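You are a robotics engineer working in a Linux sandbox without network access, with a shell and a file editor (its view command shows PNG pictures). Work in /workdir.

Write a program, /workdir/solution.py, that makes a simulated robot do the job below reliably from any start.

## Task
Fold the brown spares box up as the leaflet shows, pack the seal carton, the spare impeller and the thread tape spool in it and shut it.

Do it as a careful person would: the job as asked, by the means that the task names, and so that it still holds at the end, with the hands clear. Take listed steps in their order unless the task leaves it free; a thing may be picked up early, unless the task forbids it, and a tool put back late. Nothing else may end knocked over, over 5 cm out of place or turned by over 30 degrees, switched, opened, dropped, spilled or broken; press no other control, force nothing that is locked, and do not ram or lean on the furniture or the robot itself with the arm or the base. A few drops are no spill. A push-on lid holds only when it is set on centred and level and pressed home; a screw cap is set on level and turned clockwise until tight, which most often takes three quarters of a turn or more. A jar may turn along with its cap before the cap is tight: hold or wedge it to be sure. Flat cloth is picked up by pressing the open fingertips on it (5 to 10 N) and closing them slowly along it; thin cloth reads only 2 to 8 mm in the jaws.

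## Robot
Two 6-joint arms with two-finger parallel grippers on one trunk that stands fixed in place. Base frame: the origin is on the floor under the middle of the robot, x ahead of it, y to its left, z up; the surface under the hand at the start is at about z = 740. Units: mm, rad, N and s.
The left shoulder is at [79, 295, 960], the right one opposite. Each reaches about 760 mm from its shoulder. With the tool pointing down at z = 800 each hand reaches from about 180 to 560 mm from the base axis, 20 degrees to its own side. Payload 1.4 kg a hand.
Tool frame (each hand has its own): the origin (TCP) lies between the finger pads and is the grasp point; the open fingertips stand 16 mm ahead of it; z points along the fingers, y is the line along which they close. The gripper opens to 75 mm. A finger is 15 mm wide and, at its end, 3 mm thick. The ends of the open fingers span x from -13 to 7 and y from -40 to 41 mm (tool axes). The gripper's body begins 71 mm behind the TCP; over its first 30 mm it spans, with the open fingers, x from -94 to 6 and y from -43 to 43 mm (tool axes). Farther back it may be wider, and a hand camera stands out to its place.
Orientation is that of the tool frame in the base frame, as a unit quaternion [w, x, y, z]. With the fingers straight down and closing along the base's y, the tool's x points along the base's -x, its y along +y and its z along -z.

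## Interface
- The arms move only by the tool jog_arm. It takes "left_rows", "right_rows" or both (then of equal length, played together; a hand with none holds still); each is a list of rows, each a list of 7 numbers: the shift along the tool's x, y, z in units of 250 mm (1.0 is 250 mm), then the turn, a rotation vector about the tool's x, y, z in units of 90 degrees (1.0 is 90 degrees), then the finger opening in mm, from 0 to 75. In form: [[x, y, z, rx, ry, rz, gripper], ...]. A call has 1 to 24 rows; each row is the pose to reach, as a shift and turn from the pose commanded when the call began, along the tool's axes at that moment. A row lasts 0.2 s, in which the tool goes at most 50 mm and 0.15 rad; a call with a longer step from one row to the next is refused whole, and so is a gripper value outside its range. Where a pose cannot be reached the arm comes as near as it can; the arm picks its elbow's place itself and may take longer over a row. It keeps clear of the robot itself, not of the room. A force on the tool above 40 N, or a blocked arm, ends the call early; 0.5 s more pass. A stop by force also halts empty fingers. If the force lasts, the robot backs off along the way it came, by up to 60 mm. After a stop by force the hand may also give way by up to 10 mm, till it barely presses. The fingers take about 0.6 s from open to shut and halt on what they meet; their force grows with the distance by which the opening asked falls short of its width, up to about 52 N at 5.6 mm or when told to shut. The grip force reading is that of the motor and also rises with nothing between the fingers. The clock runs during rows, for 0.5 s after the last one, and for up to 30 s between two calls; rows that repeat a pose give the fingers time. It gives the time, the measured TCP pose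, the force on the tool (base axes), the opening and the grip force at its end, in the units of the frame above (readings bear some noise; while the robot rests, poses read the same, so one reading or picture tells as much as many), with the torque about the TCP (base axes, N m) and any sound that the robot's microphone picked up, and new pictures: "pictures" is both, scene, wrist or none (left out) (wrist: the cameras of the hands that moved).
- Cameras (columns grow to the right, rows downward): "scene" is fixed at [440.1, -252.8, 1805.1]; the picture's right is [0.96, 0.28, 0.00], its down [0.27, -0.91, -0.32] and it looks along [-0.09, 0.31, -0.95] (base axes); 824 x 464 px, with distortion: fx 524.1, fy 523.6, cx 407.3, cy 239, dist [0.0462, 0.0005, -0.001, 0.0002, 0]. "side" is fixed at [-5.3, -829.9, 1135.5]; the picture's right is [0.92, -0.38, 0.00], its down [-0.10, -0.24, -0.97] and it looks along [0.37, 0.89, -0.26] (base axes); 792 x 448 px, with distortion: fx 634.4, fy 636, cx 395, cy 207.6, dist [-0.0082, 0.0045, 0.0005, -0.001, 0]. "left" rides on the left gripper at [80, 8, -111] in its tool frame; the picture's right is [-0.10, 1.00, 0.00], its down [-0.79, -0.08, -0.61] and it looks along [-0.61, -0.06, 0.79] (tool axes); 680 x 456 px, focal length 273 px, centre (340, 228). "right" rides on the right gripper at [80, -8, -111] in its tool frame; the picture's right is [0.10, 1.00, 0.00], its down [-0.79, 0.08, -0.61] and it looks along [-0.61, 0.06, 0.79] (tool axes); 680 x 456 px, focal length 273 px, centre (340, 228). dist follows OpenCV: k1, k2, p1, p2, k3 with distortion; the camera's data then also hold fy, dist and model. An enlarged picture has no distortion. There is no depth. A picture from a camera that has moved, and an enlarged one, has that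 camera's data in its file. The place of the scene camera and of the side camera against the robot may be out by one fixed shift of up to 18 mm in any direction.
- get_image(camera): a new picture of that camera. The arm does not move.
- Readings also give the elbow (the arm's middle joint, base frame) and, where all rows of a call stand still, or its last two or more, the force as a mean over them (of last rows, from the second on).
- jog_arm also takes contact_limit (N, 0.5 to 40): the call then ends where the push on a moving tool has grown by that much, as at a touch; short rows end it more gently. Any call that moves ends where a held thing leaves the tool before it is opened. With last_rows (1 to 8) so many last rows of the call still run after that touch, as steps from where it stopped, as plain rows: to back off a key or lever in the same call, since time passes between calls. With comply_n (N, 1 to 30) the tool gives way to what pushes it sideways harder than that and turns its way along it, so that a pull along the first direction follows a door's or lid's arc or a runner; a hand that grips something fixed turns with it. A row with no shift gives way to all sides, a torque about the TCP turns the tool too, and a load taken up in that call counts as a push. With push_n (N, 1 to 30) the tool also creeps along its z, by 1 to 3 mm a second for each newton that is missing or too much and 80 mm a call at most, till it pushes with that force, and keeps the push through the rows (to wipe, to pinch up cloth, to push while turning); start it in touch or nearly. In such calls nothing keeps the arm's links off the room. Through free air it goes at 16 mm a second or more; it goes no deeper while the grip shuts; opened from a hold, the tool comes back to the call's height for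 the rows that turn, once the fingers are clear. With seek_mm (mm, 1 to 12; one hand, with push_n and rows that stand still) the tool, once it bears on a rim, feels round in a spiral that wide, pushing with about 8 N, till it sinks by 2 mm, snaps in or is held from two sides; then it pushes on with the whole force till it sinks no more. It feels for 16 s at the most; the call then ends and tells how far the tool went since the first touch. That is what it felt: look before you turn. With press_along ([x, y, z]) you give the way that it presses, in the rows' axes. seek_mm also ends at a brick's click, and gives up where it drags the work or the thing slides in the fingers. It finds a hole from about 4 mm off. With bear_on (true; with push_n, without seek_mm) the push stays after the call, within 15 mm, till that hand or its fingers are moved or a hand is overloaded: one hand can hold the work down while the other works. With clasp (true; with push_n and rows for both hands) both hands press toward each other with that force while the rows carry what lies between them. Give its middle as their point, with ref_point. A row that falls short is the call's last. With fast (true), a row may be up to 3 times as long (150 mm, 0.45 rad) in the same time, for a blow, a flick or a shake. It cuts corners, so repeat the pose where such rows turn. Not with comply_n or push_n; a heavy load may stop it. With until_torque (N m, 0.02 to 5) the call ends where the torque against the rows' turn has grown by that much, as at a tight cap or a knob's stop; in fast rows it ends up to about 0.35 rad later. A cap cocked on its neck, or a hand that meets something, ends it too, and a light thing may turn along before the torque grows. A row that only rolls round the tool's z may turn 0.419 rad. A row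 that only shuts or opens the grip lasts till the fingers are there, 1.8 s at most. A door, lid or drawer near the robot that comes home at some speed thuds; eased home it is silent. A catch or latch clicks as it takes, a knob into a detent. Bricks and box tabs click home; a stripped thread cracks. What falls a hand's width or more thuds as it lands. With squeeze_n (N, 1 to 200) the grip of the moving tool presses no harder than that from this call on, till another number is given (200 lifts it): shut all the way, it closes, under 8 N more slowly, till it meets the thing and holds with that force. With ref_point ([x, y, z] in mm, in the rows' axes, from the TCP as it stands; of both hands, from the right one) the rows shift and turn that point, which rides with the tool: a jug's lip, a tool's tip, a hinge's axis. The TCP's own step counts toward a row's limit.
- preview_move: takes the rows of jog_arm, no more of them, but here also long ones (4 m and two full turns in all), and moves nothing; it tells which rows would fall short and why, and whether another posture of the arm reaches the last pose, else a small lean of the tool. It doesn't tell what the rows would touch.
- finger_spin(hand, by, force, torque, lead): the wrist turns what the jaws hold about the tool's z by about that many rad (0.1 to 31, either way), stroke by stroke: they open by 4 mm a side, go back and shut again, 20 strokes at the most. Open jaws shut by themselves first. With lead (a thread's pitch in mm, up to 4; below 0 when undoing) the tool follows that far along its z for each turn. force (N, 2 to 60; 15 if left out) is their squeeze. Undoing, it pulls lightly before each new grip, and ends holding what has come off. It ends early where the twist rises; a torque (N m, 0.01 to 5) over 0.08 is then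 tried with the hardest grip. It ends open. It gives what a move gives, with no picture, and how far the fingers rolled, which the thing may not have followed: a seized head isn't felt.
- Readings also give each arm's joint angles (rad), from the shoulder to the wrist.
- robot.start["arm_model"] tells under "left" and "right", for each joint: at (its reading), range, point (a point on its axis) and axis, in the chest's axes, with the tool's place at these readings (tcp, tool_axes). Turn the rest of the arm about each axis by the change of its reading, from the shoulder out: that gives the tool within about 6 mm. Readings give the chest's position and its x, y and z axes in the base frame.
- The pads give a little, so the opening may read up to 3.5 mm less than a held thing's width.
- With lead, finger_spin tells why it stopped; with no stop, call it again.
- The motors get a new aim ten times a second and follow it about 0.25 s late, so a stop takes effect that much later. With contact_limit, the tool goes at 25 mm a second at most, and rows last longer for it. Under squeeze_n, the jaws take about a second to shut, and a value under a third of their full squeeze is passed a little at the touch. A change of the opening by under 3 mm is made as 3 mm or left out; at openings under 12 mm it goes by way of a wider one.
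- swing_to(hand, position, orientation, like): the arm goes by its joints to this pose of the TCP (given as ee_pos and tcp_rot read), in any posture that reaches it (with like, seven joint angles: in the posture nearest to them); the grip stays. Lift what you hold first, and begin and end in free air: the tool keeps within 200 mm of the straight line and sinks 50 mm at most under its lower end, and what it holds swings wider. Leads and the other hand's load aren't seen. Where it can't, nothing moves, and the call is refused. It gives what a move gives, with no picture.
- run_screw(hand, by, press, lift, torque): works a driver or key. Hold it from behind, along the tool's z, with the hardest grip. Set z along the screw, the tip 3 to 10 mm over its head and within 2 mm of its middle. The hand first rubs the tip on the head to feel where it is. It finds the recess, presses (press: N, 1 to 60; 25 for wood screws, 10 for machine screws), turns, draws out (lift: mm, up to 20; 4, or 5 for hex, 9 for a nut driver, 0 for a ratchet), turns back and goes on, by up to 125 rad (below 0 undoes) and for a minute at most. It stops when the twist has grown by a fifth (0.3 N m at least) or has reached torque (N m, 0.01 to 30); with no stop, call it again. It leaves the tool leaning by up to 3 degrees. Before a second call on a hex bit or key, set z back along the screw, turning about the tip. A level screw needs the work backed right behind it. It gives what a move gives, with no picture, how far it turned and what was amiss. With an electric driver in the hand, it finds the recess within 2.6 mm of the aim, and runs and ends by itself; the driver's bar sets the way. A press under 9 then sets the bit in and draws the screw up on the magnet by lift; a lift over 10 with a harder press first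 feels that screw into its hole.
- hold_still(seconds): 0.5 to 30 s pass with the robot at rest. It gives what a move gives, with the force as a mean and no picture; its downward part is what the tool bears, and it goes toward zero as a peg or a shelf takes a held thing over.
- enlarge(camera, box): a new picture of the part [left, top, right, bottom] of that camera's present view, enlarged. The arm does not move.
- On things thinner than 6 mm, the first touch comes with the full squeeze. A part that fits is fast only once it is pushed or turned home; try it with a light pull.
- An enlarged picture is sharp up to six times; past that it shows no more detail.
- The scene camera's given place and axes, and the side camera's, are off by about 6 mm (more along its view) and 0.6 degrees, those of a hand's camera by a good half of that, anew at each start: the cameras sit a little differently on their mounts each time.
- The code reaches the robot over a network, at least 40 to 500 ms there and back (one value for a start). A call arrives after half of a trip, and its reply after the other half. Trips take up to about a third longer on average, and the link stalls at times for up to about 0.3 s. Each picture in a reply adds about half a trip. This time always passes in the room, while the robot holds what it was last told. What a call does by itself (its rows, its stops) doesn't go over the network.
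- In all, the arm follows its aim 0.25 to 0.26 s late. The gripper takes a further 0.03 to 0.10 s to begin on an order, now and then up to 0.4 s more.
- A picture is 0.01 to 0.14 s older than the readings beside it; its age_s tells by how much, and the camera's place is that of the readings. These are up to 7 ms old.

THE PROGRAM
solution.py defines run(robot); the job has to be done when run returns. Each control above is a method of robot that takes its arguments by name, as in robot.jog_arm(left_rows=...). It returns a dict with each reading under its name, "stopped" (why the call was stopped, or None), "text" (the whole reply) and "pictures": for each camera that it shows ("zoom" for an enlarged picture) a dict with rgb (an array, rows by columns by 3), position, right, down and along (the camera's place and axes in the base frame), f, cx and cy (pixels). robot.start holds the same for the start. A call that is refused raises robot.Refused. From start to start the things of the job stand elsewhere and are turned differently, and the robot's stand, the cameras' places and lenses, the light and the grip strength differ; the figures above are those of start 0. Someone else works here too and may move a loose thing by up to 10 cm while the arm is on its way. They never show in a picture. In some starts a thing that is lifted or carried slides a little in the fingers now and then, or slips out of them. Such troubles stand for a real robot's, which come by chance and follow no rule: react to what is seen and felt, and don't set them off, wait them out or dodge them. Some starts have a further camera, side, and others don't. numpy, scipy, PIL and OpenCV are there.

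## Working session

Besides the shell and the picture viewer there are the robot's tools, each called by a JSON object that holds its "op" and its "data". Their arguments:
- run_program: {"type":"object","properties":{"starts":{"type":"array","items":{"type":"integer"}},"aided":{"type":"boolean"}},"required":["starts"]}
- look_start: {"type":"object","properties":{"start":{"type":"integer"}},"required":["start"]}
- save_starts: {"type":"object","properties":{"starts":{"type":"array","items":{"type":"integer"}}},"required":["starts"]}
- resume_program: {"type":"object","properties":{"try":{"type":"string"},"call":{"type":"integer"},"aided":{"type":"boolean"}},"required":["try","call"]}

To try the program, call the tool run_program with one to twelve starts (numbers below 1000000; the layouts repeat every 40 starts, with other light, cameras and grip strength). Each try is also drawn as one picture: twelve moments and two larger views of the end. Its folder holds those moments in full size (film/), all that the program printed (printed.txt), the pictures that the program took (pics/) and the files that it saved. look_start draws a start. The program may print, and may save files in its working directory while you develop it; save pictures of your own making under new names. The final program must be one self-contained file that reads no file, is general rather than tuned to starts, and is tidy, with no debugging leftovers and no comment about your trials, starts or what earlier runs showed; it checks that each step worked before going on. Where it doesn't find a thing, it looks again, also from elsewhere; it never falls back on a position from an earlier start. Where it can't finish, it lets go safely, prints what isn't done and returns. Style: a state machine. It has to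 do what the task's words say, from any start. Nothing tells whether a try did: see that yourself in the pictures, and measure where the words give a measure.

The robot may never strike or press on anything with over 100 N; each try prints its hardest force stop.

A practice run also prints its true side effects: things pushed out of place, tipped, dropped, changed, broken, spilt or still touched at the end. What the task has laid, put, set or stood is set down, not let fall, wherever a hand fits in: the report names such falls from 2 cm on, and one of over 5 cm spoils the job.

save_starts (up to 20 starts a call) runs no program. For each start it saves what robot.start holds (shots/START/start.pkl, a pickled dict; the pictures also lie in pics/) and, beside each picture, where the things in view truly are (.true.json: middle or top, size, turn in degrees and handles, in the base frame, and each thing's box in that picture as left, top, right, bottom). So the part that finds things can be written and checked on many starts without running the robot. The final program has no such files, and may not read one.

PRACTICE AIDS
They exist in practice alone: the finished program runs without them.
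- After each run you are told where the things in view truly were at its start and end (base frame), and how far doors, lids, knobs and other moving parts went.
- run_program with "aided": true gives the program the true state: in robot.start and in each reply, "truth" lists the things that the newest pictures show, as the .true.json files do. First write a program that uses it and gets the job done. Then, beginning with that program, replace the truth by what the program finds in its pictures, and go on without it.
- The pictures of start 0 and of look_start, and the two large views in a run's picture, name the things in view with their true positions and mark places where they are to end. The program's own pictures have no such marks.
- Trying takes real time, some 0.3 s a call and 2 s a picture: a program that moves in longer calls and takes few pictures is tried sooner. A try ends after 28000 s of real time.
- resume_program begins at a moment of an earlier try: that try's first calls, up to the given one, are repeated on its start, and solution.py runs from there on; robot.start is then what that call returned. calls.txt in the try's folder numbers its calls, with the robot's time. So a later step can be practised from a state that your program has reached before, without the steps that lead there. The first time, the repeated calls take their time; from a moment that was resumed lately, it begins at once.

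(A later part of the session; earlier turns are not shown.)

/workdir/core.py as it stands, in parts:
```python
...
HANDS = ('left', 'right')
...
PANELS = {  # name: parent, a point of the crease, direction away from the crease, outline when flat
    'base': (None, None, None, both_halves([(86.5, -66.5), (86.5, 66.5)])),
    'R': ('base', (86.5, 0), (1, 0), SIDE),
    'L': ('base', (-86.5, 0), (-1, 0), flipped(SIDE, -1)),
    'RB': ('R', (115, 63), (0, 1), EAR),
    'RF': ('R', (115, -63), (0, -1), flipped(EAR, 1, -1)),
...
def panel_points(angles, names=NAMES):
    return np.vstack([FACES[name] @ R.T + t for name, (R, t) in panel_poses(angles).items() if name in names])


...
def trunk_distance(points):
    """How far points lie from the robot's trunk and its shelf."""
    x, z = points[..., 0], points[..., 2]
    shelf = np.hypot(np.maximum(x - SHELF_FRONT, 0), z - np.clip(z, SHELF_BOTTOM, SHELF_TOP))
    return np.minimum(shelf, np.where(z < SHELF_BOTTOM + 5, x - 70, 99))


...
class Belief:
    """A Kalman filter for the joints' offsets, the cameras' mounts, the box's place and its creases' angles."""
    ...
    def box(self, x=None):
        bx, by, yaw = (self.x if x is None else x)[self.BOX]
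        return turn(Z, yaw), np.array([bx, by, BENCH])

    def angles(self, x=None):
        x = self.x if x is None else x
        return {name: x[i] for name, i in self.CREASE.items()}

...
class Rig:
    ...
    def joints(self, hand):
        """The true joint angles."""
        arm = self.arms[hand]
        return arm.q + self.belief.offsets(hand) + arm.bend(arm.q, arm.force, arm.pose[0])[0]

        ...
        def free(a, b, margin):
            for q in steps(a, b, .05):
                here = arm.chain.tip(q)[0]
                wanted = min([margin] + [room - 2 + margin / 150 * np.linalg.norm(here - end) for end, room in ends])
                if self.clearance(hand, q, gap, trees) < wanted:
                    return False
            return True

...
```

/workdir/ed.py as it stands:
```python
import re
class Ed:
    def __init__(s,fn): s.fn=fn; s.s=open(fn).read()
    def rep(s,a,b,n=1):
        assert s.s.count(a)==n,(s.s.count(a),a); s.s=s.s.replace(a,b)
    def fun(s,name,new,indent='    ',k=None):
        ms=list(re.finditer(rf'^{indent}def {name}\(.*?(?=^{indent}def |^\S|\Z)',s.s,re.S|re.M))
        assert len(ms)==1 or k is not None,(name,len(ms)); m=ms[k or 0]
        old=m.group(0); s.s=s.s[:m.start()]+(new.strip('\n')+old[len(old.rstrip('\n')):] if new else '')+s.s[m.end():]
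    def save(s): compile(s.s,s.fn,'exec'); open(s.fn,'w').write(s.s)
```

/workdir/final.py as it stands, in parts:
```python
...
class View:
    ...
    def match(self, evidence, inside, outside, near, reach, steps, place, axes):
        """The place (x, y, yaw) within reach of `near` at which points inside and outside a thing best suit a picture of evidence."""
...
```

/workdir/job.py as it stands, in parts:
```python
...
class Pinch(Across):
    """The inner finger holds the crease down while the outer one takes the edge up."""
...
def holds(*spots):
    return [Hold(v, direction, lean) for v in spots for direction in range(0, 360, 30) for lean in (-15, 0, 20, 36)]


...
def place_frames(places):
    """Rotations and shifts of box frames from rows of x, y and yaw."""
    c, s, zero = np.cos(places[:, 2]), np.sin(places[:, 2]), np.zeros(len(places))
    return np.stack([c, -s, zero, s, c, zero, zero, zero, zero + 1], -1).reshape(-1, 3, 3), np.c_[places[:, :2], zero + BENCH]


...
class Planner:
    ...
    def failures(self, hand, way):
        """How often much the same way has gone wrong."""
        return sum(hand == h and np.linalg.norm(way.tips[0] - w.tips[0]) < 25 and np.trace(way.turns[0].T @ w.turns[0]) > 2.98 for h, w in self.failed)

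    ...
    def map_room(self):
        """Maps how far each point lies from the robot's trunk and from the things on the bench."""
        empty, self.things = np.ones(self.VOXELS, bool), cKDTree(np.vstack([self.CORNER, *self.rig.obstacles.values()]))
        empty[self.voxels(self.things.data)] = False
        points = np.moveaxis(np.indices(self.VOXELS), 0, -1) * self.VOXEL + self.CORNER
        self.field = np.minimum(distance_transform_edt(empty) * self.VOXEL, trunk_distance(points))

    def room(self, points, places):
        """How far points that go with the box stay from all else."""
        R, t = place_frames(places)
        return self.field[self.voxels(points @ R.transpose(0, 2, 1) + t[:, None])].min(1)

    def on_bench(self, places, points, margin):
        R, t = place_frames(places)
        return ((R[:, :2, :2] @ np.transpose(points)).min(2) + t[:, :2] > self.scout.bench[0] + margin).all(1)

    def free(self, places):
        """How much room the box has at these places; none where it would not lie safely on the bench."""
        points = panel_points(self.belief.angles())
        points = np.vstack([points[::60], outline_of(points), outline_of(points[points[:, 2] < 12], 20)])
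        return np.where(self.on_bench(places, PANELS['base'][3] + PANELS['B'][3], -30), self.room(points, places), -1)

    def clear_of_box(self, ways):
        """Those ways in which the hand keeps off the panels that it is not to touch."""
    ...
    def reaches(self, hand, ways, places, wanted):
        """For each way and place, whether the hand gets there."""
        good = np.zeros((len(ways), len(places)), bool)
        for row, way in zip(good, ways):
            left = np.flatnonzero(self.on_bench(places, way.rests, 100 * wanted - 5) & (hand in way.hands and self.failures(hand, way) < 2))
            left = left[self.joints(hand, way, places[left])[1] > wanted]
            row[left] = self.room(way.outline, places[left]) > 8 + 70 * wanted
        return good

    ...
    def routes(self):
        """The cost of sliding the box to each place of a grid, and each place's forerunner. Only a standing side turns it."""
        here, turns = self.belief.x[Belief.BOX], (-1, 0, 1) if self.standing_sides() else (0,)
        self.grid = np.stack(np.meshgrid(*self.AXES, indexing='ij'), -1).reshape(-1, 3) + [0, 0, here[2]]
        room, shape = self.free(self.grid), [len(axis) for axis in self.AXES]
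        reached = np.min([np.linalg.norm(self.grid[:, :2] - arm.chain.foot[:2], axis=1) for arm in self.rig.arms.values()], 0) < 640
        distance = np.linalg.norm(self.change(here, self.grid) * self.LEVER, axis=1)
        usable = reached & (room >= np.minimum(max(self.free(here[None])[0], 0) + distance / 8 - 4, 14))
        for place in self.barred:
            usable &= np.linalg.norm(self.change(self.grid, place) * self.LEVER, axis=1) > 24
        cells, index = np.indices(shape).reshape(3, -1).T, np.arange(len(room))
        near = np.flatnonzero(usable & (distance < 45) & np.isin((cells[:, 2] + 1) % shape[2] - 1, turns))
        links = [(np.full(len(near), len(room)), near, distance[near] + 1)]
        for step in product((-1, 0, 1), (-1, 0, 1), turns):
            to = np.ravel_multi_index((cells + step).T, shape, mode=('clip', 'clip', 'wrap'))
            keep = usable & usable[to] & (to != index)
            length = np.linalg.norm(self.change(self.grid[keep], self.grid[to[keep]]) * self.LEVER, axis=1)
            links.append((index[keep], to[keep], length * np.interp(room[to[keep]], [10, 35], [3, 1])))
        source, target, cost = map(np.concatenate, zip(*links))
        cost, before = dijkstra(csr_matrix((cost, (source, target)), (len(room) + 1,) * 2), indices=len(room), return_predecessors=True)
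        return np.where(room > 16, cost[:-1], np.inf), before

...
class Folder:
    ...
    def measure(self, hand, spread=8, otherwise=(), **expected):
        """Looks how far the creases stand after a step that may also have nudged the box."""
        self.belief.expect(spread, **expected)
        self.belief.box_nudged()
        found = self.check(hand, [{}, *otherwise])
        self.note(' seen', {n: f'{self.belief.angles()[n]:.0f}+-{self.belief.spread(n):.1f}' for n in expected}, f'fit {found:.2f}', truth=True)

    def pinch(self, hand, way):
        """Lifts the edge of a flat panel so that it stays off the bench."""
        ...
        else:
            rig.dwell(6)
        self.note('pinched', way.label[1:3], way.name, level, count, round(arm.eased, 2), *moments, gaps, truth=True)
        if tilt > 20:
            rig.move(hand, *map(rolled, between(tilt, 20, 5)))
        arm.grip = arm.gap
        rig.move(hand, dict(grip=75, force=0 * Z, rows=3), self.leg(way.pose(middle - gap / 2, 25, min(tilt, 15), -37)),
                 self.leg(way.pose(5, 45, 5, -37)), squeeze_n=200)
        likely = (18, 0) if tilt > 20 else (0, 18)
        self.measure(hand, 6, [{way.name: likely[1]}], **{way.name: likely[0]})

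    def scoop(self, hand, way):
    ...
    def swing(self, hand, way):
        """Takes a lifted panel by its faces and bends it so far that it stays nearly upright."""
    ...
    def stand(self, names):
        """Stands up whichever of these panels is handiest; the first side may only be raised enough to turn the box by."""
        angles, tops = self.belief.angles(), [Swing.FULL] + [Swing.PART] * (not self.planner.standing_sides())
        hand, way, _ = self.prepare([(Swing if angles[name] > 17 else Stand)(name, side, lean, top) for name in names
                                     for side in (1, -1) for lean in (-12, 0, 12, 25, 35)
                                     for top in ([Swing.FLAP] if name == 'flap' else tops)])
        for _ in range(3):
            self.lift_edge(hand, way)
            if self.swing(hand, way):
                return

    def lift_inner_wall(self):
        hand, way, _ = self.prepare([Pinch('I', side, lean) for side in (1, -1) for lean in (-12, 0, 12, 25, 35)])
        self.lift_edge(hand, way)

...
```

```bash
cd /workdir && cat > pst2.py <<'E'
import glob,re,collections,sys
rows=[]
for fn in sorted(sum((glob.glob(f'runs/{r}_*/log.txt') for r in sys.argv[1:]),[])):
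    L=[l for l in open(fn)]
    for i,l in enumerate(L):
        m=re.match(r"pinched \((-?\d), (-?\d+)\) (\w+) (\S+) (\d+) (\S+) (\S+) (\S+) (\S+) \[(.*?)\] (\{.*?\})",l)
        if not m: continue
        g=m.groups(); gaps=[float(x) for x in g[9].split(',')]; name=g[2]
        j=i+1
        while j<len(L) and not L[j].startswith((' seen','While','==')): j+=1
        s=re.match(r" seen \{'\w+': '(-?\d+)\+-([\d.]+)'\} fit (\S+) (\{.*?\})",L[j]) if j<len(L) else None
        if not s: continue
        tr=eval(s.group(4)).get(name, eval(g[10]).get(name))
        k=j+1
        while k<len(L) and L[k].startswith(('  ',)): k+=1
        nxt=L[k][:28].strip() if k<len(L) else ''
        rows.append((len(gaps),name,gaps[-1],tr,int(s.group(1)),float(s.group(2)),nxt,fn[5:-8]))
for n in range(1,6):
    R=[r for r in rows if r[0]==n]
    print('n gaps',n,len(R))
    if n<5:
        for r in R:
            if r[4]>9 or (r[3] or 0)>9: print('   ',r)
        print('    rest est:',sorted(r[4] for r in R if r[4]<=9))
    else:
        print('  ',' '.join(f'{r[1]}:{r[3]}/{r[4]}' for r in sorted(R,key=lambda r:r[3] or 0)[:30]))
        for r in R:
            if not r[6].startswith(('held','== FRONT')): print('   ',r)
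E
python pst2.py 087 088 089 092 098 099 101
```

```text
n gaps 1 8
    rest est: [-3, -1, 0, 0, 0, 0, 0, 1]
n gaps 2 10
    rest est: [-1, -1, -1, 0, 0, 0, 0, 0, 0, 1]
n gaps 3 75
    (3, 'L', 45.9, 24.9, 25, 1.9, "held 19.69 {'L': 145.6, 'LB", '089_start15')
    rest est: [-2, -2, -1, -1, -1, -1, -1, -1, -1, -1, -1, -1, -1, -1, -1, -1, -1, -1, -1, -1, -1, 0, 0, 0, 0, 0, 0, 0, 0, 0, 0, 0, 0, 0, 0, 0, 0, 0, 0, 0, 0, 0, 0, 0, 0, 0, 1, 1, 1, 1, 1, 1, 1, 1, 1, 1, 2, 2, 2, 2, 2, 2, 2, 2, 2, 3, 3, 3, 3, 4, 4, 4, 4, 5]
n gaps 4 30
    (4, 'I', 44.2, 5.3, 10, 3.4, 'pinched (1, 25) I -3.0 3 0.8', '089_start17')
    (4, 'R', 46.2, 9.7, 18, 5.7, "seen {'R': '16+-3.4'} fit 0", '092_start11')
    (4, 'flap', 34.4, 3.9, 13, 3.4, 'pinched (-1, 0) flap -3.0 2', '092_start15')
    (4, 'R', 43.6, 9.5, 16, 5.3, "seen {'R': '14+-3.0'} fit 0", '098_start24')
    (4, 'flap', 37.2, 9.6, 12, 2.5, 'pinched (1, 12) flap -2.5 3', '098_start29')
    (4, 'flap', 38.0, 11.1, 12, 2.4, 'pinched (1, 25) flap -2.5 3', '098_start30')
    (4, 'L', 44.2, 5.5, 18, 4.4, "seen {'L': '11+-2.5'} fit 0", '099_start32')
    (4, 'L', 45.6, 13.5, 14, 1.6, "held 8.9 {'L': 70.1, 'R': 1", '099_start35')
    (4, 'flap', 37.4, 6.9, 10, 2.6, 'pinched (1, 35) flap -2.5 3', '099_start36')
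    (4, 'L', 44.2, 8.6, 17, 5.1, "seen {'L': '13+-3.6'} fit 1", '101_start120')
    (4, 'L', 45.0, 9.7, 11, 2.2, 'pinched (1, 12) L -3.0 3 1.0', '101_start148')
    (4, 'flap', 34.5, 10.3, 12, 2.8, 'pinched (1, 12) flap -3.0 2', '101_start156')
    rest est: [0, 1, 2, 2, 4, 5, 5, 6, 6, 7, 7, 7, 7, 8, 8, 9, 9, 9]
n gaps 5 235
   L:13.1/15 R:13.3/15 LW:13.4/15 I:15.0/14 I:15.1/14 I:15.6/14 I:15.7/15 I:15.9/15 I:16.0/15 I:16.0/16 I:16.1/14 I:16.1/15 I:16.1/16 I:16.2/16 I:16.3/16 I:16.4/16 I:16.4/16 I:16.5/16 I:16.5/16 I:16.6/16 I:16.7/16 I:16.7/16 I:16.7/16 I:16.7/16 I:16.8/17 I:16.8/16 I:16.8/17 I:16.9/16 I:16.9/16 I:16.9/16
    (5, 'RW', 43.1, 19.1, 18, 1.3, "seen {'RW': '27+-1.7'} fit", '089_start11')
    (5, 'LW', 42.9, 21.2, 22, 1.7, "seen {'LW': '26+-2.5'} fit", '089_start14')
    (5, 'L', 48.7, 18.6, 20, 1.8, "seen {'L': '9+-3.5'} fit 0.", '089_start15')
    (5, 'L', 50.4, 19.9, 20, 1.5, "seen {'L': '26+-1.9'} fit 1", '089_start17')
    (5, 'R', 50.6, 13.3, 15, 1.8, "seen {'R': '18+-2.2'} fit 0", '089_start17')
    (5, 'R', 49.6, 20.3, 21, 1.4, "seen {'R': '28+-1.8'} fit 1", '092_start15')
    (5, 'flap', 43.3, 19.2, 22, 2.0, "seen {'flap': '28+-2.1'} fi", '092_start15')
    (5, 'R', 50.6, 18.8, 19, 1.5, "seen {'R': '25+-2.0'} fit 0", '092_start17')
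    (5, 'RW', 43.0, 19.2, 20, 1.6, "seen {'RW': '27+-2.1'} fit", '092_start17')
    (5, 'L', 48.8, 19.2, 21, 1.7, "seen {'L': '26+-2.1'} fit 1", '092_start8')
    (5, 'L', 50.7, 20.8, 21, 1.5, "seen {'L': '16+-3.1'} fit 0", '098_start19')
    (5, 'LW', 42.1, 19.2, 21, 1.1, "seen {'LW': '21+-1.4'} fit", '098_start23')
    (5, 'RW', 42.9, 19.3, 20, 1.1, "seen {'RW': '21+-1.9'} fit", '098_start23')
    (5, 'LW', 40.0, 19.6, 20, 1.8, "seen {'LW': '26+-2.8'} fit", '098_start27')
    (5, 'R', 49.6, 21.3, 20, 1.9, "seen {'R': '64+-2.3'} fit 0", '098_start29')
    (5, 'R', 50.4, 20.3, 20, 1.8, "seen {'R': '64+-2.3'} fit 0", '098_start30')
    (5, 'R', 47.0, 18.9, 19, 1.8, "seen {'R': '27+-2.1'} fit 0", '099_start32')
    (5, 'LW', 42.1, 20.9, 20, 1.4, "seen {'LW': '25+-2.1'} fit", '099_start32')
    (5, 'L', 47.5, 18.9, 19, 1.5, "seen {'L': '26+-1.9'} fit 1", '099_start36')
    (5, 'R', 49.4, 19.0, 19, 1.7, "seen {'R': '26+-2.2'} fit 0", '099_start37')
    (5, 'LW', 42.6, 13.4, 15, 2.2, 'pinched (1, 0) LW -3.0 2 1.0', '099_start37')
    (5, 'LW', 42.1, 22.8, 22, 1.3, "seen {'LW': '30+-2.0'} fit", '099_start38')
    (5, 'L', 50.5, 18.4, 21, 1.7, "seen {'L': '26+-2.1'} fit 1", '101_start128')
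    (5, 'LW', 40.3, 19.0, 18, 1.5, "seen {'LW': '26+-1.9'} fit", '101_start137')
    (5, 'flap', 42.1, 23.3, 24, 1.6, "seen {'flap': '28+-2.1'} fi", '101_start139')
    (5, 'RW', 42.5, 19.4, 20, 1.3, "seen {'RW': '26+-2.4'} fit", '101_start143')
    (5, 'flap', 42.1, 19.0, 19, 1.6, "seen {'flap': '27+-2.1'} fi", '101_start143')
    (5, 'R', 50.2, 18.1, 16, 5.4, "seen {'R': '23+-4.8'} fit 0", '101_start148')
    (5, 'R', 50.6, 19.1, 20, 1.7, "seen {'R': '30+-2.6'} fit 1", '101_start155')
    (5, 'L', 50.6, 21.2, 22, 1.6, "seen {'L': '26+-2.1'} fit 1", '101_start156')
    (5, 'RW', 43.5, 22.6, 24, 1.4, "seen {'RW': '27+-2.8'} fit", '101_start156')
```

```bash
cd /workdir && grep -n "class Belief" -A 175 core.py
```

```text
438:class Belief:
439-    """A Kalman filter for the joints' offsets, the cameras' mounts, the box's place and its creases' angles."""
440-
441-    OFFSET = {'left': slice(0, 6), 'right': slice(6, 12)}
442-    PLAY = {'left': slice(12, 18), 'right': slice(18, 24)}
443-    MOUNT = {'left': slice(24, 30), 'right': slice(30, 36), 'scene': slice(36, 42)}
444-    BOX = slice(42, 45)
445-    CREASE = {name: 45 + i for i, name in enumerate(NAMES[1:])}
446-    AT_FIRST = np.r_[rad([1.2, 1.2, 1.2, 2.2, 2, 2.2] * 2), [1e-4] * 12, [3, 3, 4.5, .007, .007, .007] * 2,
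447-                     12, 12, 14, [.011] * 3, 300, 300, 3, [.1] * 14]
448-    SLACK = np.r_[[.008] * 12, [0] * 12, [1.5, 1.5, 1.5, .004, .004, .004] * 3, 4, 4, .015, [2] * 14]    # for doubt in the model
449-    CREEP = np.r_[[0] * 45, [.5] * 14]
450-    APEXES = np.array([[5.7, -39.55, 16.5], [5.7, 39.55, 16.5]])
451-
452-    def __init__(self):
453-        self.x, self.P = np.zeros(59), np.diag(self.AT_FIRST ** 2)
454-
455-    def forget(self):
456-        self.renew(slice(None), 0, self.AT_FIRST)
457-
458-    def doubt_calibration(self):
459-        self.P = self.P + np.diag(self.AT_FIRST * (np.arange(59) < self.BOX.start) / 2) ** 2
460-
461-    def renew(self, index, value, spread):
462-        """Forgets what was known about some entries."""
463-        self.x[index] = value
464-        self.P[index, :] = 0
465-        self.P[:, index] = 0
466-        index = np.arange(len(self.x))[index]
467-        self.P[index, index] = np.square(spread)
468-
469-    def expect(self, spread=8, **angles):
470-        for name, angle in angles.items():
471-            self.renew(self.CREASE[name], angle, spread)
472-
473-    def box_nudged(self, shift=6, angle=2):
474-        self.P[self.BOX, self.BOX] += np.diag([shift, shift, rad(angle)]) ** 2
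475-
476-    def offsets(self, hand, x=None):
477-        x = self.x if x is None else x
478-        return x[self.OFFSET[hand]] + x[self.PLAY[hand]]
479-
480-    def box(self, x=None):
481-        bx, by, yaw = (self.x if x is None else x)[self.BOX]
482-        return turn(Z, yaw), np.array([bx, by, BENCH])
483-
484-    def angles(self, x=None):
485-        x = self.x if x is None else x
486-        return {name: x[i] for name, i in self.CREASE.items()}
487-
488-    def spread(self, name):
489-        return np.sqrt(self.P[self.CREASE[name], self.CREASE[name]])
490-
491-    def camera(self, view, x=None):
492-        """The true place and axes of a view's camera."""
493-        x = self.x if x is None else x
494-        mount = x[self.MOUNT[view.camera]]
495-        if view.camera == 'scene':
496-            return view.place + mount[:3], view.axes @ exp_rot(mount[3:]).T
497-        p, R = view.chain.links(view.q + self.offsets(view.camera, x))[:2]
498-        return p + R @ (view.mount + mount[:3]), view.mount_axes @ (R @ exp_rot(mount[3:])).T
499-
500-    def jacobian(self, measure, x, entries):
501-        base, J = measure(x), None
502-        for i in entries:
503-            moved = x.copy()
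504-            step = 1e-3 * np.sqrt(self.P[i, i]) + 1e-7
505-            moved[i] += step
506-            J = np.zeros((len(base), len(x))) if J is None else J
507-            J[:, i] = (measure(moved) - base) / step
508-        return base, J
509-
510-    def posterior(self, J, weights, P):
511-        return np.linalg.solve(np.eye(len(P)) + P @ (J.T * weights) @ J, P)
512-
513-    def update(self, measure, seen, noise, entries, gate=4):
514-        """Takes in a measurement unless it is too unlikely."""
515-        base, J = self.jacobian(measure, self.x, entries)
516-        error = seen - base
517-        if error @ np.linalg.solve(J @ self.P @ J.T + noise ** 2 * np.eye(len(error)), error) > gate ** 2:
518-            return False
519-        self.P = self.posterior(J, noise ** -2, self.P)
520-        self.x = self.x + self.P @ J.T @ error / noise ** 2
521-        return True
522-
523-    def see_fingers(self, view):
524-        """The open fingertips show how the camera sits on the hand."""
525-        index = self.MOUNT[view.camera]
526-
527-        def measure(x):
528-            return view.pixels(self.APEXES, view.mount + x[index][:3], view.mount_axes @ exp_rot(x[index][3:]).T).ravel()
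529-
530-        seen = [view.finger_apex(near) for near in measure(self.x).reshape(2, 2)]
531-        return all(s is not None for s in seen) and self.update(
532-            measure, np.ravel(seen), 0.8, range(index.start, index.stop))
533-
534-    def rim_pixels(self, view, x, panel, points):
535-        Rb, tb = self.box(x)
536-        poses = list(panel_poses(self.angles(x)).values())
537-        R, t = np.array([p[0] for p in poses])[panel], np.array([p[1] for p in poses])[panel]
538-        return view.pixels((np.einsum('nij,nj->ni', R, points) + t) @ Rb.T + tb, *self.camera(view, x))
539-
540-    def silhouette(self, view, x):
541-        """Rim points at which the card should stand against something else, with their picture normals."""
542-        (Rb, tb), (place, axes), poses = self.box(x), self.camera(view, x), panel_poses(self.angles(x))
543-        eye, panel = Rb.T @ (place - tb), RIM[:, 0].astype(int)
544-        R, t = (np.array([p[k] for p in poses.values()])[panel] for k in (0, 1))
545-        out, up = np.einsum('nij,nj->ni', R[:, :, :2], RIM[:, 3:]), R[:, :, 2]
546-        rays = np.einsum('nij,nj->ni', R[:, :, :2], RIM[:, 1:3]) + t + up * CARD / 2 - eye
547-        face = np.where((rays * out).sum(1) * (rays * up).sum(1) < 0, 1, -1)[:, None]
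548-        points, rays = np.c_[RIM[:, 1:3], (1 + face) * CARD / 2], rays + face * up * CARD / 2
549-        across, depth = np.cross(rays, np.cross(out, up)), rays @ Rb.T @ axes[2]
550-        across *= (np.sign((across * (out + face * up)).sum(1)) * np.maximum(depth / view.focal[0], .6)
551-                   / (np.linalg.norm(across, axis=1) + 1e-9))[:, None]
552-        pixels, beside = (view.pixels((eye + r) @ Rb.T + tb, place, axes) for r in (rays, rays + across))
553-        along = view.pixels((eye + rays + np.cross(out, up)) @ Rb.T + tb, place, axes) - pixels
554-        normals = along[:, ::-1] * [1, -1] / (np.linalg.norm(along, axis=1, keepdims=True) + 1e-9)
555-        normals *= np.sign((normals * (beside - pixels)).sum(1))[:, None]
556-        keep = (depth > 30) & (np.linalg.norm(along, axis=1) * depth > .3 * view.focal[0]) & (pixels > 6).all(1) & (pixels < np.array(view.hidden.shape[::-1]) - 7).all(1)
557-        keep[keep] = view.hidden[tuple(pixels[keep].astype(int).T[::-1])] == 0
558-        for k, wanted in ((-2, panel), (2.5, -1), (5, -1)):
559-            keep[keep] = first_hit(poses, eye, (rays + k * across)[keep]) == np.broadcast_to(wanted, keep.shape)[keep]
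560-        return panel[keep], points[keep], pixels[keep], normals[keep], view.focal[0] / depth[keep]
561-
562-    def see_box(self, view, start=None):
563-        """Fits the card's outline to a picture, from another place if one is given; gives the share of the outline that was found."""
564-        parts = [self.MOUNT[view.camera], self.BOX]
565-        if view.camera in HANDS:
566-            parts += [self.OFFSET[view.camera], self.PLAY[view.camera]]
567-        entries = [i for s in parts for i in range(s.start, s.stop)] + list(self.CREASE.values())
568-        x, widest, loose = self.x.copy(), None, self.P + np.diag(self.SLACK ** 2)
569-        x[self.BOX] = x[self.BOX] if start is None else start
570-        for reach in (40, 25, 14, 8, 5, 3, 3):
571-            panel, points, pixels, normals, scale = self.silhouette(view, x)
572-            if len(panel) < 15:
573-                return 0
574-            J = self.jacobian(lambda y: (self.rim_pixels(view, y, panel, points) * normals).sum(1), x, entries)[1]
575-            widest = widest or max(8, 3 * np.sqrt(np.percentile((J @ loose * J).sum(1), 90)))
576-            reach = int(min(reach, widest))
577-            shift, sharp = view.seek(pixels, normals, reach)
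578-            found = sharp > max(5, .3 * np.percentile(sharp, 70))
579-            noise, seen, guess = np.maximum(max(reach / 5, .6), .4 * scale), shift + J @ (x - self.x), x - self.x
580-            for width in (4, 2, 1, 1, 1):
581-                weights = found / (1 + ((seen - J @ guess) / (noise * width)) ** 2) ** 2 / (6 * noise ** 2)
582-                guess = self.posterior(J, weights, loose) @ J.T @ (weights * seen)
583-            x = self.x + guess
584-        left, leeway = seen - J @ guess, np.maximum(2, 1.3 * scale)
585-        good = found & (np.abs(left) < leeway) | view.card_ends(pixels, normals * (leeway[:, None] + .5))
586-        view.fit = panel, pixels, good
587-        P = self.posterior(J, weights, self.P + np.diag((self.SLACK / 12) ** 2))
588-        change = P @ J.T @ (weights * seen)
589-        surprise = weights @ (seen * (seen - J @ change) - left ** 2)
590-        view.far = surprise  # dev
591-        if good.sum() < 25 or good.mean() < .7 or start is not None and surprise > 30:
592-            return 0
593-        self.x, self.P = self.x + change, (P + P.T) / 2
594-        return good.mean()
595-
596-    def find_box(self, view, reach=(112, 112, rad(38)), steps=(14, 3)):
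597-        """Searches a picture for the box within reach of where it was, then fits its outline."""
598-        (Rb, tb), (place, axes), poses = self.box(), self.camera(view), panel_poses(self.angles())
599-        eye, ground = Rb.T @ (place - tb), np.insert(np.moveaxis(np.mgrid[-220:221:11., -260:361:11.], 0, -1), 2, 0, -1)
600-        covered = (first_hit(poses, eye, ground.reshape(-1, 3) - eye) >= 0).reshape(ground.shape[:2])
601-        outside = ground[(cv2.dilate(covered.astype('u1'), np.ones((3, 3))) > 0) & ~covered]
602-        inside = panel_points(self.angles())
603-        best = view.match(view.card, inside[::len(inside) // 170], outside, self.x[self.BOX], reach, steps, place, axes)
604-        before, found = (self.x.copy(), self.P.copy()), self.see_box(view, best)
605-        if not found:       # it is not the camera that is off: the box has been moved
606-            self.renew(self.BOX, best, [8, 8, rad(2.5)])
607-            found = self.see_box(view)
608-        if not found:
609-            self.x, self.P = before
610-        return found
611-
612-    def explain(self, views, guesses=({},), enough=.94):
613-        """Takes that guess of crease angles with which the box best suits some pictures; searches for the box if need be."""
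```

```bash
cd /workdir && grep -n "def trunk_distance" -B6 -A 16 core.py; sed -n 612,640p core.py; cat > t21.py <<'E'
from jd import *
J,n,_=pickle.load(open('runs/101_start120/s229.pkl','rb'))
p=J.folder.planner; p.map_room(); here=J.belief.x[Belief.BOX]
print(here, J.scout.bench, p.free(here[None]))
for dx in range(0,200,20): print(dx, p.free((here+[dx,0,0])[None]), p.free((here+[dx,-dx/2,0])[None]))
pts=panel_points(J.belief.angles()); R,t=J.belief.box(); w=pts@R.T+t; print(w.min(0),w.max(0), trunk_distance(w).min())
cost,before=p.routes(); print(np.isfinite(cost).sum())
H=p.clear_of_box(holds(25))
for hand in HANDS: print(hand, [(h.label[2:],round(p.joints(hand,h,here[None])[1][0],2),round(p.room(h.outline,here[None])[0])) for h in H if p.joints(hand,h,here[None])[1][0]>.05])
E
python t21.py
```

```text
202-    """The hand's surface in the tool frame."""
203-    fingers = [np.c_[FINGER[:, 0], side * (gap / 2 + k * FINGER_THICKNESS), FINGER[:, 1]]
204-               for side in (-1, 1) for k in (0, 1)]
205-    return np.vstack(fingers + [HAND_BODY])
206-
207-
208:def trunk_distance(points):
209-    """How far points lie from the robot's trunk and its shelf."""
210-    x, z = points[..., 0], points[..., 2]
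211-    shelf = np.hypot(np.maximum(x - SHELF_FRONT, 0), z - np.clip(z, SHELF_BOTTOM, SHELF_TOP))
212-    return np.minimum(shelf, np.where(z < SHELF_BOTTOM + 5, x - 70, 99))
213-
214-
215-class Chain:
216-    """Kinematics of one arm."""
217-
218-    def __init__(self, start, hand):
219-        model, chest = start['arm_model'][hand], np.array(start['chest position'])
220-        self.q0 = np.array(model['at'])[JOINTS]
221-        self.low, self.high = np.array(model['range'])[JOINTS].T
222-        self.points = np.array(model['point'])[JOINTS] + chest
223-        self.axes = [unit(a) for a in np.array(model['axis'])[JOINTS]]
224-        self.p0 = np.array(model['tcp']) + chest
    def explain(self, views, guesses=({},), enough=.94):
        """Takes that guess of crease angles with which the box best suits some pictures; searches for the box if need be."""
        before, best = (self.x, self.P + np.diag(self.CREEP ** 2)), (0, self.x, self.P)
        for search, guess in product((False, True), guesses):
            if best[0] > (.86 if search else enough):
                break
            self.x, self.P = before[0].copy(), before[1].copy()
            self.expect(**guess)
            found = np.mean([self.find_box(view) if search and view is views[0] else self.see_box(view) for view in views])
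            if found > best[0] + .02:
                best = found, self.x, self.P
        _, self.x, self.P = best
        return best[0]


# ---------------------------------------------------------------- moving and looking

class Rig:
    """Both arms, moved in true coordinates, and the cameras."""

    REST = {'left': (np.array([250, 450, 960.]), upright(-X)), 'right': (np.array([250, -480, 960.]), upright(-X))}
    PART_SQUEEZE = 20
    MOST_GIVE, MOST_LAG = .13, 84       # how far a joint and the tool may be held back before the arm counts as blocked

    def __init__(self, robot):
        self.robot, self.belief = robot, Belief()
        self.arms = {hand: Arm(robot.start, hand) for hand in HANDS}
        self.reply = robot.start
        self.obstacles, self.clicks, self.last_moved = {}, 0, HANDS[0]
[249.1 295.2   2.8] [[ 200. -412.]
 [ 820.  750.]] [-1.]
0 [-1.] [-1.]
20 [-1.] [-1.]
40 [-1.] [-1.]
60 [46.] [46.]
80 [49.3] [57.1]
100 [29.9] [40.8]
120 [13.9] [25.3]
140 [8.] [11.3]
160 [0.] [0.]
180 [0.] [0.]
[ 52.9   0.5 741.5] [414.1 492.7 753.4] -17.13657077095297
0
left [((0, -15), np.float64(1.09), 21), ((0, 0), np.float64(0.65), 0), ((0, 20), np.float64(0.22), 0), ((30, -15), np.float64(1.07), 21), ((30, 0), np.float64(0.64), 0), ((30, 20), np.float64(0.23), 0), ((60, -15), np.float64(0.91), 21), ((60, 0), np.float64(0.58), 0), ((60, 20), np.float64(0.29), 0), ((60, 36), np.float64(0.17), 0), ((90, -15), np.float64(0.66), 30), ((90, 0), np.float64(0.48), 22), ((90, 20), np.float64(0.39), 14), ((90, 36), np.float64(0.45), 6), ((120, -15), np.float64(0.38), 6), ((120, 0), np.float64(0.37), 7), ((150, -15), np.float64(0.13), 0), ((240, -15), np.float64(0.2), 0), ((270, -15), np.float64(0.44), 0), ((270, 0), np.float64(0.39), 3), ((270, 20), np.float64(0.48), 6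), ((300, -15), np.float64(0.72), 30), ((300, 0), np.float64(0.5), 22), ((300, 20), np.float64(0.36), 22), ((300, 36), np.float64(0.38), 14), ((330, -15), np.float64(0.96), 27), ((330, 0), np.float64(0.6), 0), ((330, 20), np.float64(0.27), 0), ((330, 36), np.float64(0.08), 0)]
right [((60, 36), np.float64(0.43), 0), ((90, 36), np.float64(0.71), 6), ((120, 36), np.float64(0.52), 22)]
```

```bash
cd /workdir && cp core.py core_18.py; cp sv.py sv_18.py; cp job.py job_18.py; cat > e2.py <<'E'
from ed import Ed
e=Ed('job.py')
e.rep('''    def on_bench(self, places, points, margin):
        R, t = place_frames(places)
        return ((R[:, :2, :2] @ np.transpose(points)).min(2) + t[:, :2] > self.scout.bench[0] + margin).all(1)

    def free(self, places):
        """How much room the box has at these places; none where it would not lie safely on the bench."""
''','''    def on_bench(self, places, points):
        """How far points that go with the box stay within the bench's near edges."""
        R, t = place_frames(places)
        return ((R[:, :2, :2] @ np.transpose(points)).min(2) + t[:, :2] - self.scout.bench[0]).min(1)

    def free(self, places):
        """How much room the box has at these places; too little where it would not lie safely on the bench."""
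''')
e.rep('''np.where(self.on_bench(places, PANELS['base'][3] + PANELS['B'][3], -30), self.room(points, places), -1)''',
'''np.minimum(self.on_bench(places, PANELS['base'][3] + PANELS['B'][3]) + 46, self.room(points, places))''')
e.rep('''            left = np.flatnonzero(self.on_bench(places, way.rests, 100 * wanted - 5) & (hand in way.hands and self.failures(hand, way) < 2))
''','''            allowed = hand in way.hands and self.failures(hand, way) < 2
            left = np.flatnonzero(allowed & (self.on_bench(places, way.rests) > 100 * wanted - 5))
''')
e.rep('max(self.free(here[None])[0], 0) + distance / 8 - 4','self.free(here[None])[0] + distance / 8 - 4')
e.rep('''        likely = (18, 0) if tilt > 20 else (0, 18)
        self.measure(hand, 6, [{way.name: likely[1]}], **{way.name: likely[0]})
''','''        likely = np.interp(tilt, [20, 32, Pinch.TILT], [0, 7, 18])
        self.measure(hand, 5, [{way.name: 18 * (likely < 10)}], **{way.name: likely})
''')
e.rep('''            if self.swing(hand, way):
                return

''','''            if self.swing(hand, way):
                return
            if self.belief.angles()[way.name] < 20:     # the finger has pushed at the edge instead of getting under it
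                self.pinch(hand, way)

''')
e.save()
E
python e2.py; grep -n "on_bench" job.py sv.py core.py; python t21.py | tail -16 | cut -c1-200; grep -h -E "^ (put|packed)" runs/101_*/log.txt | cut -c1-260 | head -60
```

```text
job.py:421:    def on_bench(self, places, points):
job.py:430:        return np.minimum(self.on_bench(places, PANELS['base'][3] + PANELS['B'][3]) + 46, self.room(points, places))
job.py:468:            left = np.flatnonzero(allowed & (self.on_bench(places, way.rests) > 100 * wanted - 5))
[249.1 295.2   2.8] [[ 200. -412.]
 [ 820.  750.]] [-28.]
0 [-28.] [-28.]
20 [-8.] [-8.]
40 [12.] [12.]
60 [32.] [32.]
80 [49.3] [52.]
100 [29.9] [40.8]
120 [13.9] [25.3]
140 [8.] [11.3]
160 [0.] [0.]
180 [0.] [0.]
[ 52.9   0.5 741.5] [414.1 492.7 753.4] -17.13657077095297
110
left [((0, -15), np.float64(1.09), 21), ((0, 0), np.float64(0.65), 0), ((0, 20), np.float64(0.22), 0), ((30, -15), np.float64(1.07), 21), ((30, 0), np.float64(0.64), 0), ((30, 20), np.float64(0.23), 0
right [((60, 36), np.float64(0.43), 0), ((90, 36), np.float64(0.71), 6), ((120, 36), np.float64(0.52), 22)]
 put spare impeller [-5.  16.8  0. ] true [345.0, 185.0, 754.0] yaw -116.0 tilt 1 inbox [-10.3   9.1  14. ] {} [358, 170] 21.0 [-3.8 17.6  5.9] F[-2.4 -1.5  1.5] g50.7/16.3
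 packed spare impeller [-8.3 18.3  0. ] true [345.0, 185.0, 754.0] yaw -116.0 tilt 0 inbox [-10.3   9.1  14. ] {} [358, 170] 21.0
 put seal carton [-53.  -11.5   0. ] true [319.0, 134.0, 756.0] yaw 122.0 tilt 3 inbox [-58.7 -14.4  16. ] {} [360, 170] 31.0 [-50.1 -10.5   6. ] F[-0.4 -0.   3.1] g54.6/17.2
 packed seal carton [-53.  -11.5   0. ] true [319.0, 134.0, 755.0] yaw 122.0 tilt 0 inbox [-58.7 -14.4  15. ] {} [360, 170] 31.0
 put thread tape spool [ 44. -12.   0.] true [400.0, 118.0, 757.0] yaw -21.0 tilt 1 inbox [ 36.4 -18.4  17. ] {} [357, 113] 22.0 [ 48.1 -11.5   9.2] F[ 0.4 -0.1 -0.4] g52.9/16.4
 packed thread tape spool [41.2 -8.1  0. ] true [401.0, 117.0, 752.0] yaw -22.0 tilt 0 inbox [ 36.9 -19.7  12. ] {'lid': -0.4} [358, 112] 22.0
 put spare impeller [-5.  16.8  0. ] true [408.0, 148.0, 754.0] yaw 21.0 tilt 0 inbox [-4.7 10.1 14. ] {} [418, 136] 22.0 [-1.2 19.4  7.1] F[1.3 0.1 2.4] g50.9/16.7
 packed spare impeller [-5.9 16.4  0. ] true [407.0, 148.0, 754.0] yaw 21.0 tilt 0 inbox [-5.6 10.5 14. ] {} [416, 137] 22.0
 put seal carton [-53.  -11.5   0. ] true [371.0, 105.0, 756.0] yaw -68.0 tilt 0 inbox [-55.  -15.9  16. ] {} [416, 137] 22.0 [-49.5 -10.7   5.8] F[ 0.7  0.2 -0.2] g54.4/21.4
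 packed seal carton [-53.  -11.5   0. ] true [371.0, 103.0, 755.0] yaw -67.0 tilt 0 inbox [-55.7 -17.8  15. ] {'B': 40.5, 'lid': -0.3} [416, 133] 23.0
 put thread tape spool [ 44. -12.   0.] true [424.0, 100.0, 754.0] yaw 169.0 tilt 1 inbox [ 42.1 -17.1  14. ] {} [380, 95] 22.0 [ 48.7 -10.8   7.1] F[0.6 0.5 1.4] g52.2/20.5
 packed thread tape spool [ 44.5 -12.8   0. ] true [426.0, 98.0, 752.0] yaw 168.0 tilt 0 inbox [ 43.1 -19.7  12. ] {} [382, 92] 22.0
 put spare impeller [-5. 29.  0.] true [429.0, 304.0, 754.0] yaw -7.0 tilt 0 inbox [-0.9 27.2 14. ] {} [440, 280] 19.0 [-4.1 28.   2.8] F[-0.3  0.9 -0.1] g50.8/17.5
 packed spare impeller [-3.6 26.4  0. ] true [428.0, 304.0, 754.0] yaw -7.0 tilt 0 inbox [-1.8 27.6 14. ] {} [440, 280] 19.0
 put seal carton [-53.  -11.5   0. ] true [354.0, 154.0, 760.0] yaw -70.0 tilt 0 inbox [-50.2 -11.   20. ] {} [400, 182] 20.0 [-48.2 -10.4   9.9] F[-0.2 -0.2  0.5] g54.5/17.3
 packed seal carton [-53.  -11.5   0. ] true [354.0, 153.0, 755.0] yaw -70.0 tilt 0 inbox [-50.6 -12.   15. ] {} [400, 181] 20.0
 put thread tape spool [ 44. -12.   0.] true [448.0, 89.0, 755.0] yaw -80.0 tilt 1 inbox [50.6 -9.  15. ] {} [401, 82] 20.0 [ 50.5 -10.1   8.4] F[-0.1 -1.4  0.2] g52.2/18.1
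 packed thread tape spool [ 44. -12.   0.] true [449.0, 87.0, 752.0] yaw -80.0 tilt 0 inbox [ 50.9 -11.3  12. ] {} [401, 81] 19.0
 put spare impeller [-5.  17.3  0. ] true [358.0, 197.0, 757.0] yaw 44.0 tilt 1 inbox [ 0.7 18.1 17. ] {} [366, 182] 11.0 [ 0.8 22.   8.4] F[0.9 0.8 1.3] g50.8/16.3
 packed spare impeller [-3.3 16.   0. ] true [359.0, 197.0, 754.0] yaw 44.0 tilt 0 inbox [ 1.7 17.9 14. ] {} [366, 182] 11.0
 put seal carton [-53.  -11.5   0. ] true [332.0, 139.0, 755.0] yaw -79.0 tilt 0 inbox [-49.  -11.6  15. ] {} [383, 162] 12.0 [-51.7 -12.4   4. ] F[0.  0.  1.5] g54.7/19.6
 packed seal carton [-53.  -11.5   0. ] true [332.0, 137.0, 755.0] yaw -78.0 tilt 0 inbox [-49.3 -13.5  15. ] {'B': 41.1} [383, 160] 13.0
 put thread tape spool [ 44. -12.   0.] true [407.0, 120.0, 754.0] yaw -100.0 tilt 1 inbox [48.5 -8.9 14. ] {} [363, 123] 12.0 [ 48.1 -11.6   6.6] F[-0.3  0.4  0.1] g52.6/20.0
 packed thread tape spool [ 44. -12.   0.] true [408.0, 116.0, 752.0] yaw -101.0 tilt 0 inbox [ 48.8 -13.   12. ] {'B': 40.1, 'lid': -0.3} [365, 119] 11.0
 put spare impeller [-5.  16.8  0. ] true [414.0, 149.0, 754.0] yaw -122.0 tilt 0 inbox [ 0.3 11.7 14. ] {} [425, 139] 24.0 [-2.4 17.9  3.8] F[1.2 0.4 0.6] g50.8/16.8
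 packed spare impeller [-7.5 14.3  0. ] true [414.0, 149.0, 754.0] yaw -122.0 tilt 0 inbox [ 0.3 11.7 14. ] {} [425, 139] 24.0
 put seal carton [-53.  -11.5   0. ] true [386.0, 109.0, 765.0] yaw -64.0 tilt 1 inbox [-42.  -13.3  25. ] {} [425, 139] 24.0 [-47.7 -11.1  11.7] F[ 0.6 -0.4  9.4] g54.6/18.7
 packed seal carton [-53.  -11.5   0. ] true [382.0, 101.0, 760.0] yaw -62.0 tilt 16 inbox [-49.  -18.9  20. ] {'B': 40.8, 'lid': -0.4} [424, 132] 26.0
 put thread tape spool [ 44. -12.   0.] true [467.0, 139.0, 758.0] yaw -115.0 tilt 13 inbox [ 47.2 -18.2  18. ] {} [424, 132] 26.0 [ 48.2 -14.9   8.9] F[-0.2  1.   9.1] g52.6/16.5
 packed thread tape spool [39.8 -3.4  0. ] true [465.0, 149.0, 752.0] yaw -130.0 tilt 0 inbox [49.8 -8.3 12. ] {} [425, 130] 25.0
 put spare impeller [-5.  17.3  0. ] true [419.0, 162.0, 754.0] yaw -135.0 tilt 1 inbox [ 3.5 18.  14. ] {} [428, 150] 21.0 [-1.6 20.   4.8] F[3.1 1.2 3.9] g50.8/17.0
 packed spare impeller [-1.3 15.6  0. ] true [419.0, 162.0, 754.0] yaw -135.0 tilt 0 inbox [ 3.5 18.  14. ] {} [428, 150] 21.0
 put seal carton [-53.  -11.5   0. ] true [382.0, 121.0, 758.0] yaw -69.0 tilt 1 inbox [-44.8  -7.2  18. ] {} [429, 148] 21.0 [-49.2 -10.1   8.7] F[ 0.6 -0.6 -0.2] g54.6/16.2
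 packed seal carton [-53.  -11.5   0. ] true [382.0, 117.0, 755.0] yaw -68.0 tilt 0 inbox [-46.2 -10.9  15. ] {} [428, 147] 22.0
 put thread tape spool [ 44. -12.   0.] true [457.0, 92.0, 755.0] yaw 13.0 tilt 1 inbox [55.8 -6.4 15. ] {} [410, 86] 21.0 [ 49.3 -11.1   6.7] F[0.2 0.2 0.8] g52.4/16.5
 packed thread tape spool [ 44. -12.   0.] true [460.0, 88.0, 752.0] yaw 12.0 tilt 0 inbox [ 57.2 -11.2  12. ] {'lid': -0.4} [413, 82] 19.0
 put spare impeller [-5.  17.3  0. ] true [406.0, 160.0, 754.0] yaw 122.0 tilt 0 inbox [-6.2 22.4 14. ] {} [417, 144] 15.0 [-1.  20.8  5.9] F[2.3 0.6 0.5] g50.6/16.1
 packed spare impeller [-5.8 18.6  0. ] true [406.0, 160.0, 754.0] yaw 122.0 tilt 0 inbox [-6.2 22.4 14. ] {} [417, 143] 15.0
 put seal carton [-53. -12.   0.] true [368.0, 117.0, 756.0] yaw 104.0 tilt 1 inbox [-53.2  -9.   16. ] {} [417, 143] 15.0 [-50.9 -14.5   4.2] F[ 0.6 -0.2  0.5] g54.6/16.2
 packed seal carton [-50.3 -13.3  -0. ] true [367.0, 117.0, 755.0] yaw 104.0 tilt 0 inbox [-54.2  -8.7  15. ] {'I': 98.1, 'lid': -0.3} [418, 139] 16.0
 put thread tape spool [ 44. -12.   0.] true [459.0, 140.0, 752.0] yaw -132.0 tilt 0 inbox [41.5 -6.9 12. ] {} [418, 139] 16.0 [ 48.  -11.5   5.6] F[-0.1  1.7  0.8] g52.1/15.8
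 packed thread tape spool [ 43.1 -13.1   0. ] true [459.0, 139.0, 752.0] yaw -133.0 tilt 0 inbox [41.3 -7.9 12. ] {'B': 40.7} [418, 137] 15.0
 put spare impeller [-5.  16.8  0. ] true [352.0, 199.0, 754.0] yaw -174.0 tilt 1 inbox [-1.5 22.2 14. ] {} [363, 187] 30.0 [-3.2 18.8  4.5] F[-1.8 -1.3  2.5] g50.8/16.8
 packed spare impeller [-3.2 16.5  0. ] true [352.0, 199.0, 754.0] yaw -174.0 tilt 0 inbox [-1.5 22.2 14. ] {} [364, 187] 30.0
 put seal carton [-53. -12.   0.] true [325.0, 149.0, 755.0] yaw 120.0 tilt 1 inbox [-48.8  -7.7  15. ] {} [364, 186] 30.0 [-53.  -13.2   3.1] F[-0.2  1.3  2.1] g54.6/16.3
 packed seal carton [-48.  -16.9  -0. ] true [326.0, 146.0, 755.0] yaw 120.0 tilt 0 inbox [-49.4 -10.8  15. ] {} [366, 182] 30.0
 put thread tape spool [ 44. -12.   0.] true [407.0, 134.0, 754.0] yaw -67.0 tilt 0 inbox [48.8 -7.9 14. ] {} [362, 123] 30.0 [ 46.3 -12.8   6.7] F[-0.8 -0.6  0.2] g52.8/16.7
 packed thread tape spool [ 44. -12.   0.] true [409.0, 132.0, 752.0] yaw -68.0 tilt 0 inbox [ 49.6 -10.6  12. ] {} [365, 120] 29.0
 put spare impeller [-5.  26.7  0. ] true [448.0, 259.0, 755.0] yaw 84.0 tilt 1 inbox [ 2.  16.1 15. ] {} [458, 237] 14.0 [-4.  29.2  4.8] F[-0.4  0.9  1.5] g50.9/19.3
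 packed spare impeller [-4.9 22.9  0. ] true [449.0, 259.0, 754.0] yaw 84.0 tilt 0 inbox [ 3.  15.9 14. ] {} [458, 237] 14.0
 put seal carton [-53.  -11.5   0. ] true [421.0, 115.0, 765.0] yaw -76.0 tilt 2 inbox [-41.4 -14.2  25. ] {} [464, 136] 14.0 [-45.4  -9.4  14. ] F[-2.5 -1.1  9. ] g54.6/19.7
 packed seal carton [-53.  -11.5   0. ] true [417.0, 101.0, 755.0] yaw -70.0 tilt 0 inbox [-48.9 -26.7  15. ] {'B': 40.2, 'lid': -0.3} [460, 126] 17.0
 put thread tape spool [ 44. -12.   0.] true [487.0, 30.0, 755.0] yaw 73.0 tilt 1 inbox [ 48.  -18.9  15. ] {} [441, 33] 14.0 [ 48.1 -12.1   8.6] F[-3.3 -0.4  0.6] g52.2/18.2
 packed thread tape spool [ 44. -12.   0.] true [489.0, 26.0, 752.0] yaw 72.0 tilt 0 inbox [ 48.9 -23.3  12. ] {'B': 39.3} [443, 28] 13.0
```

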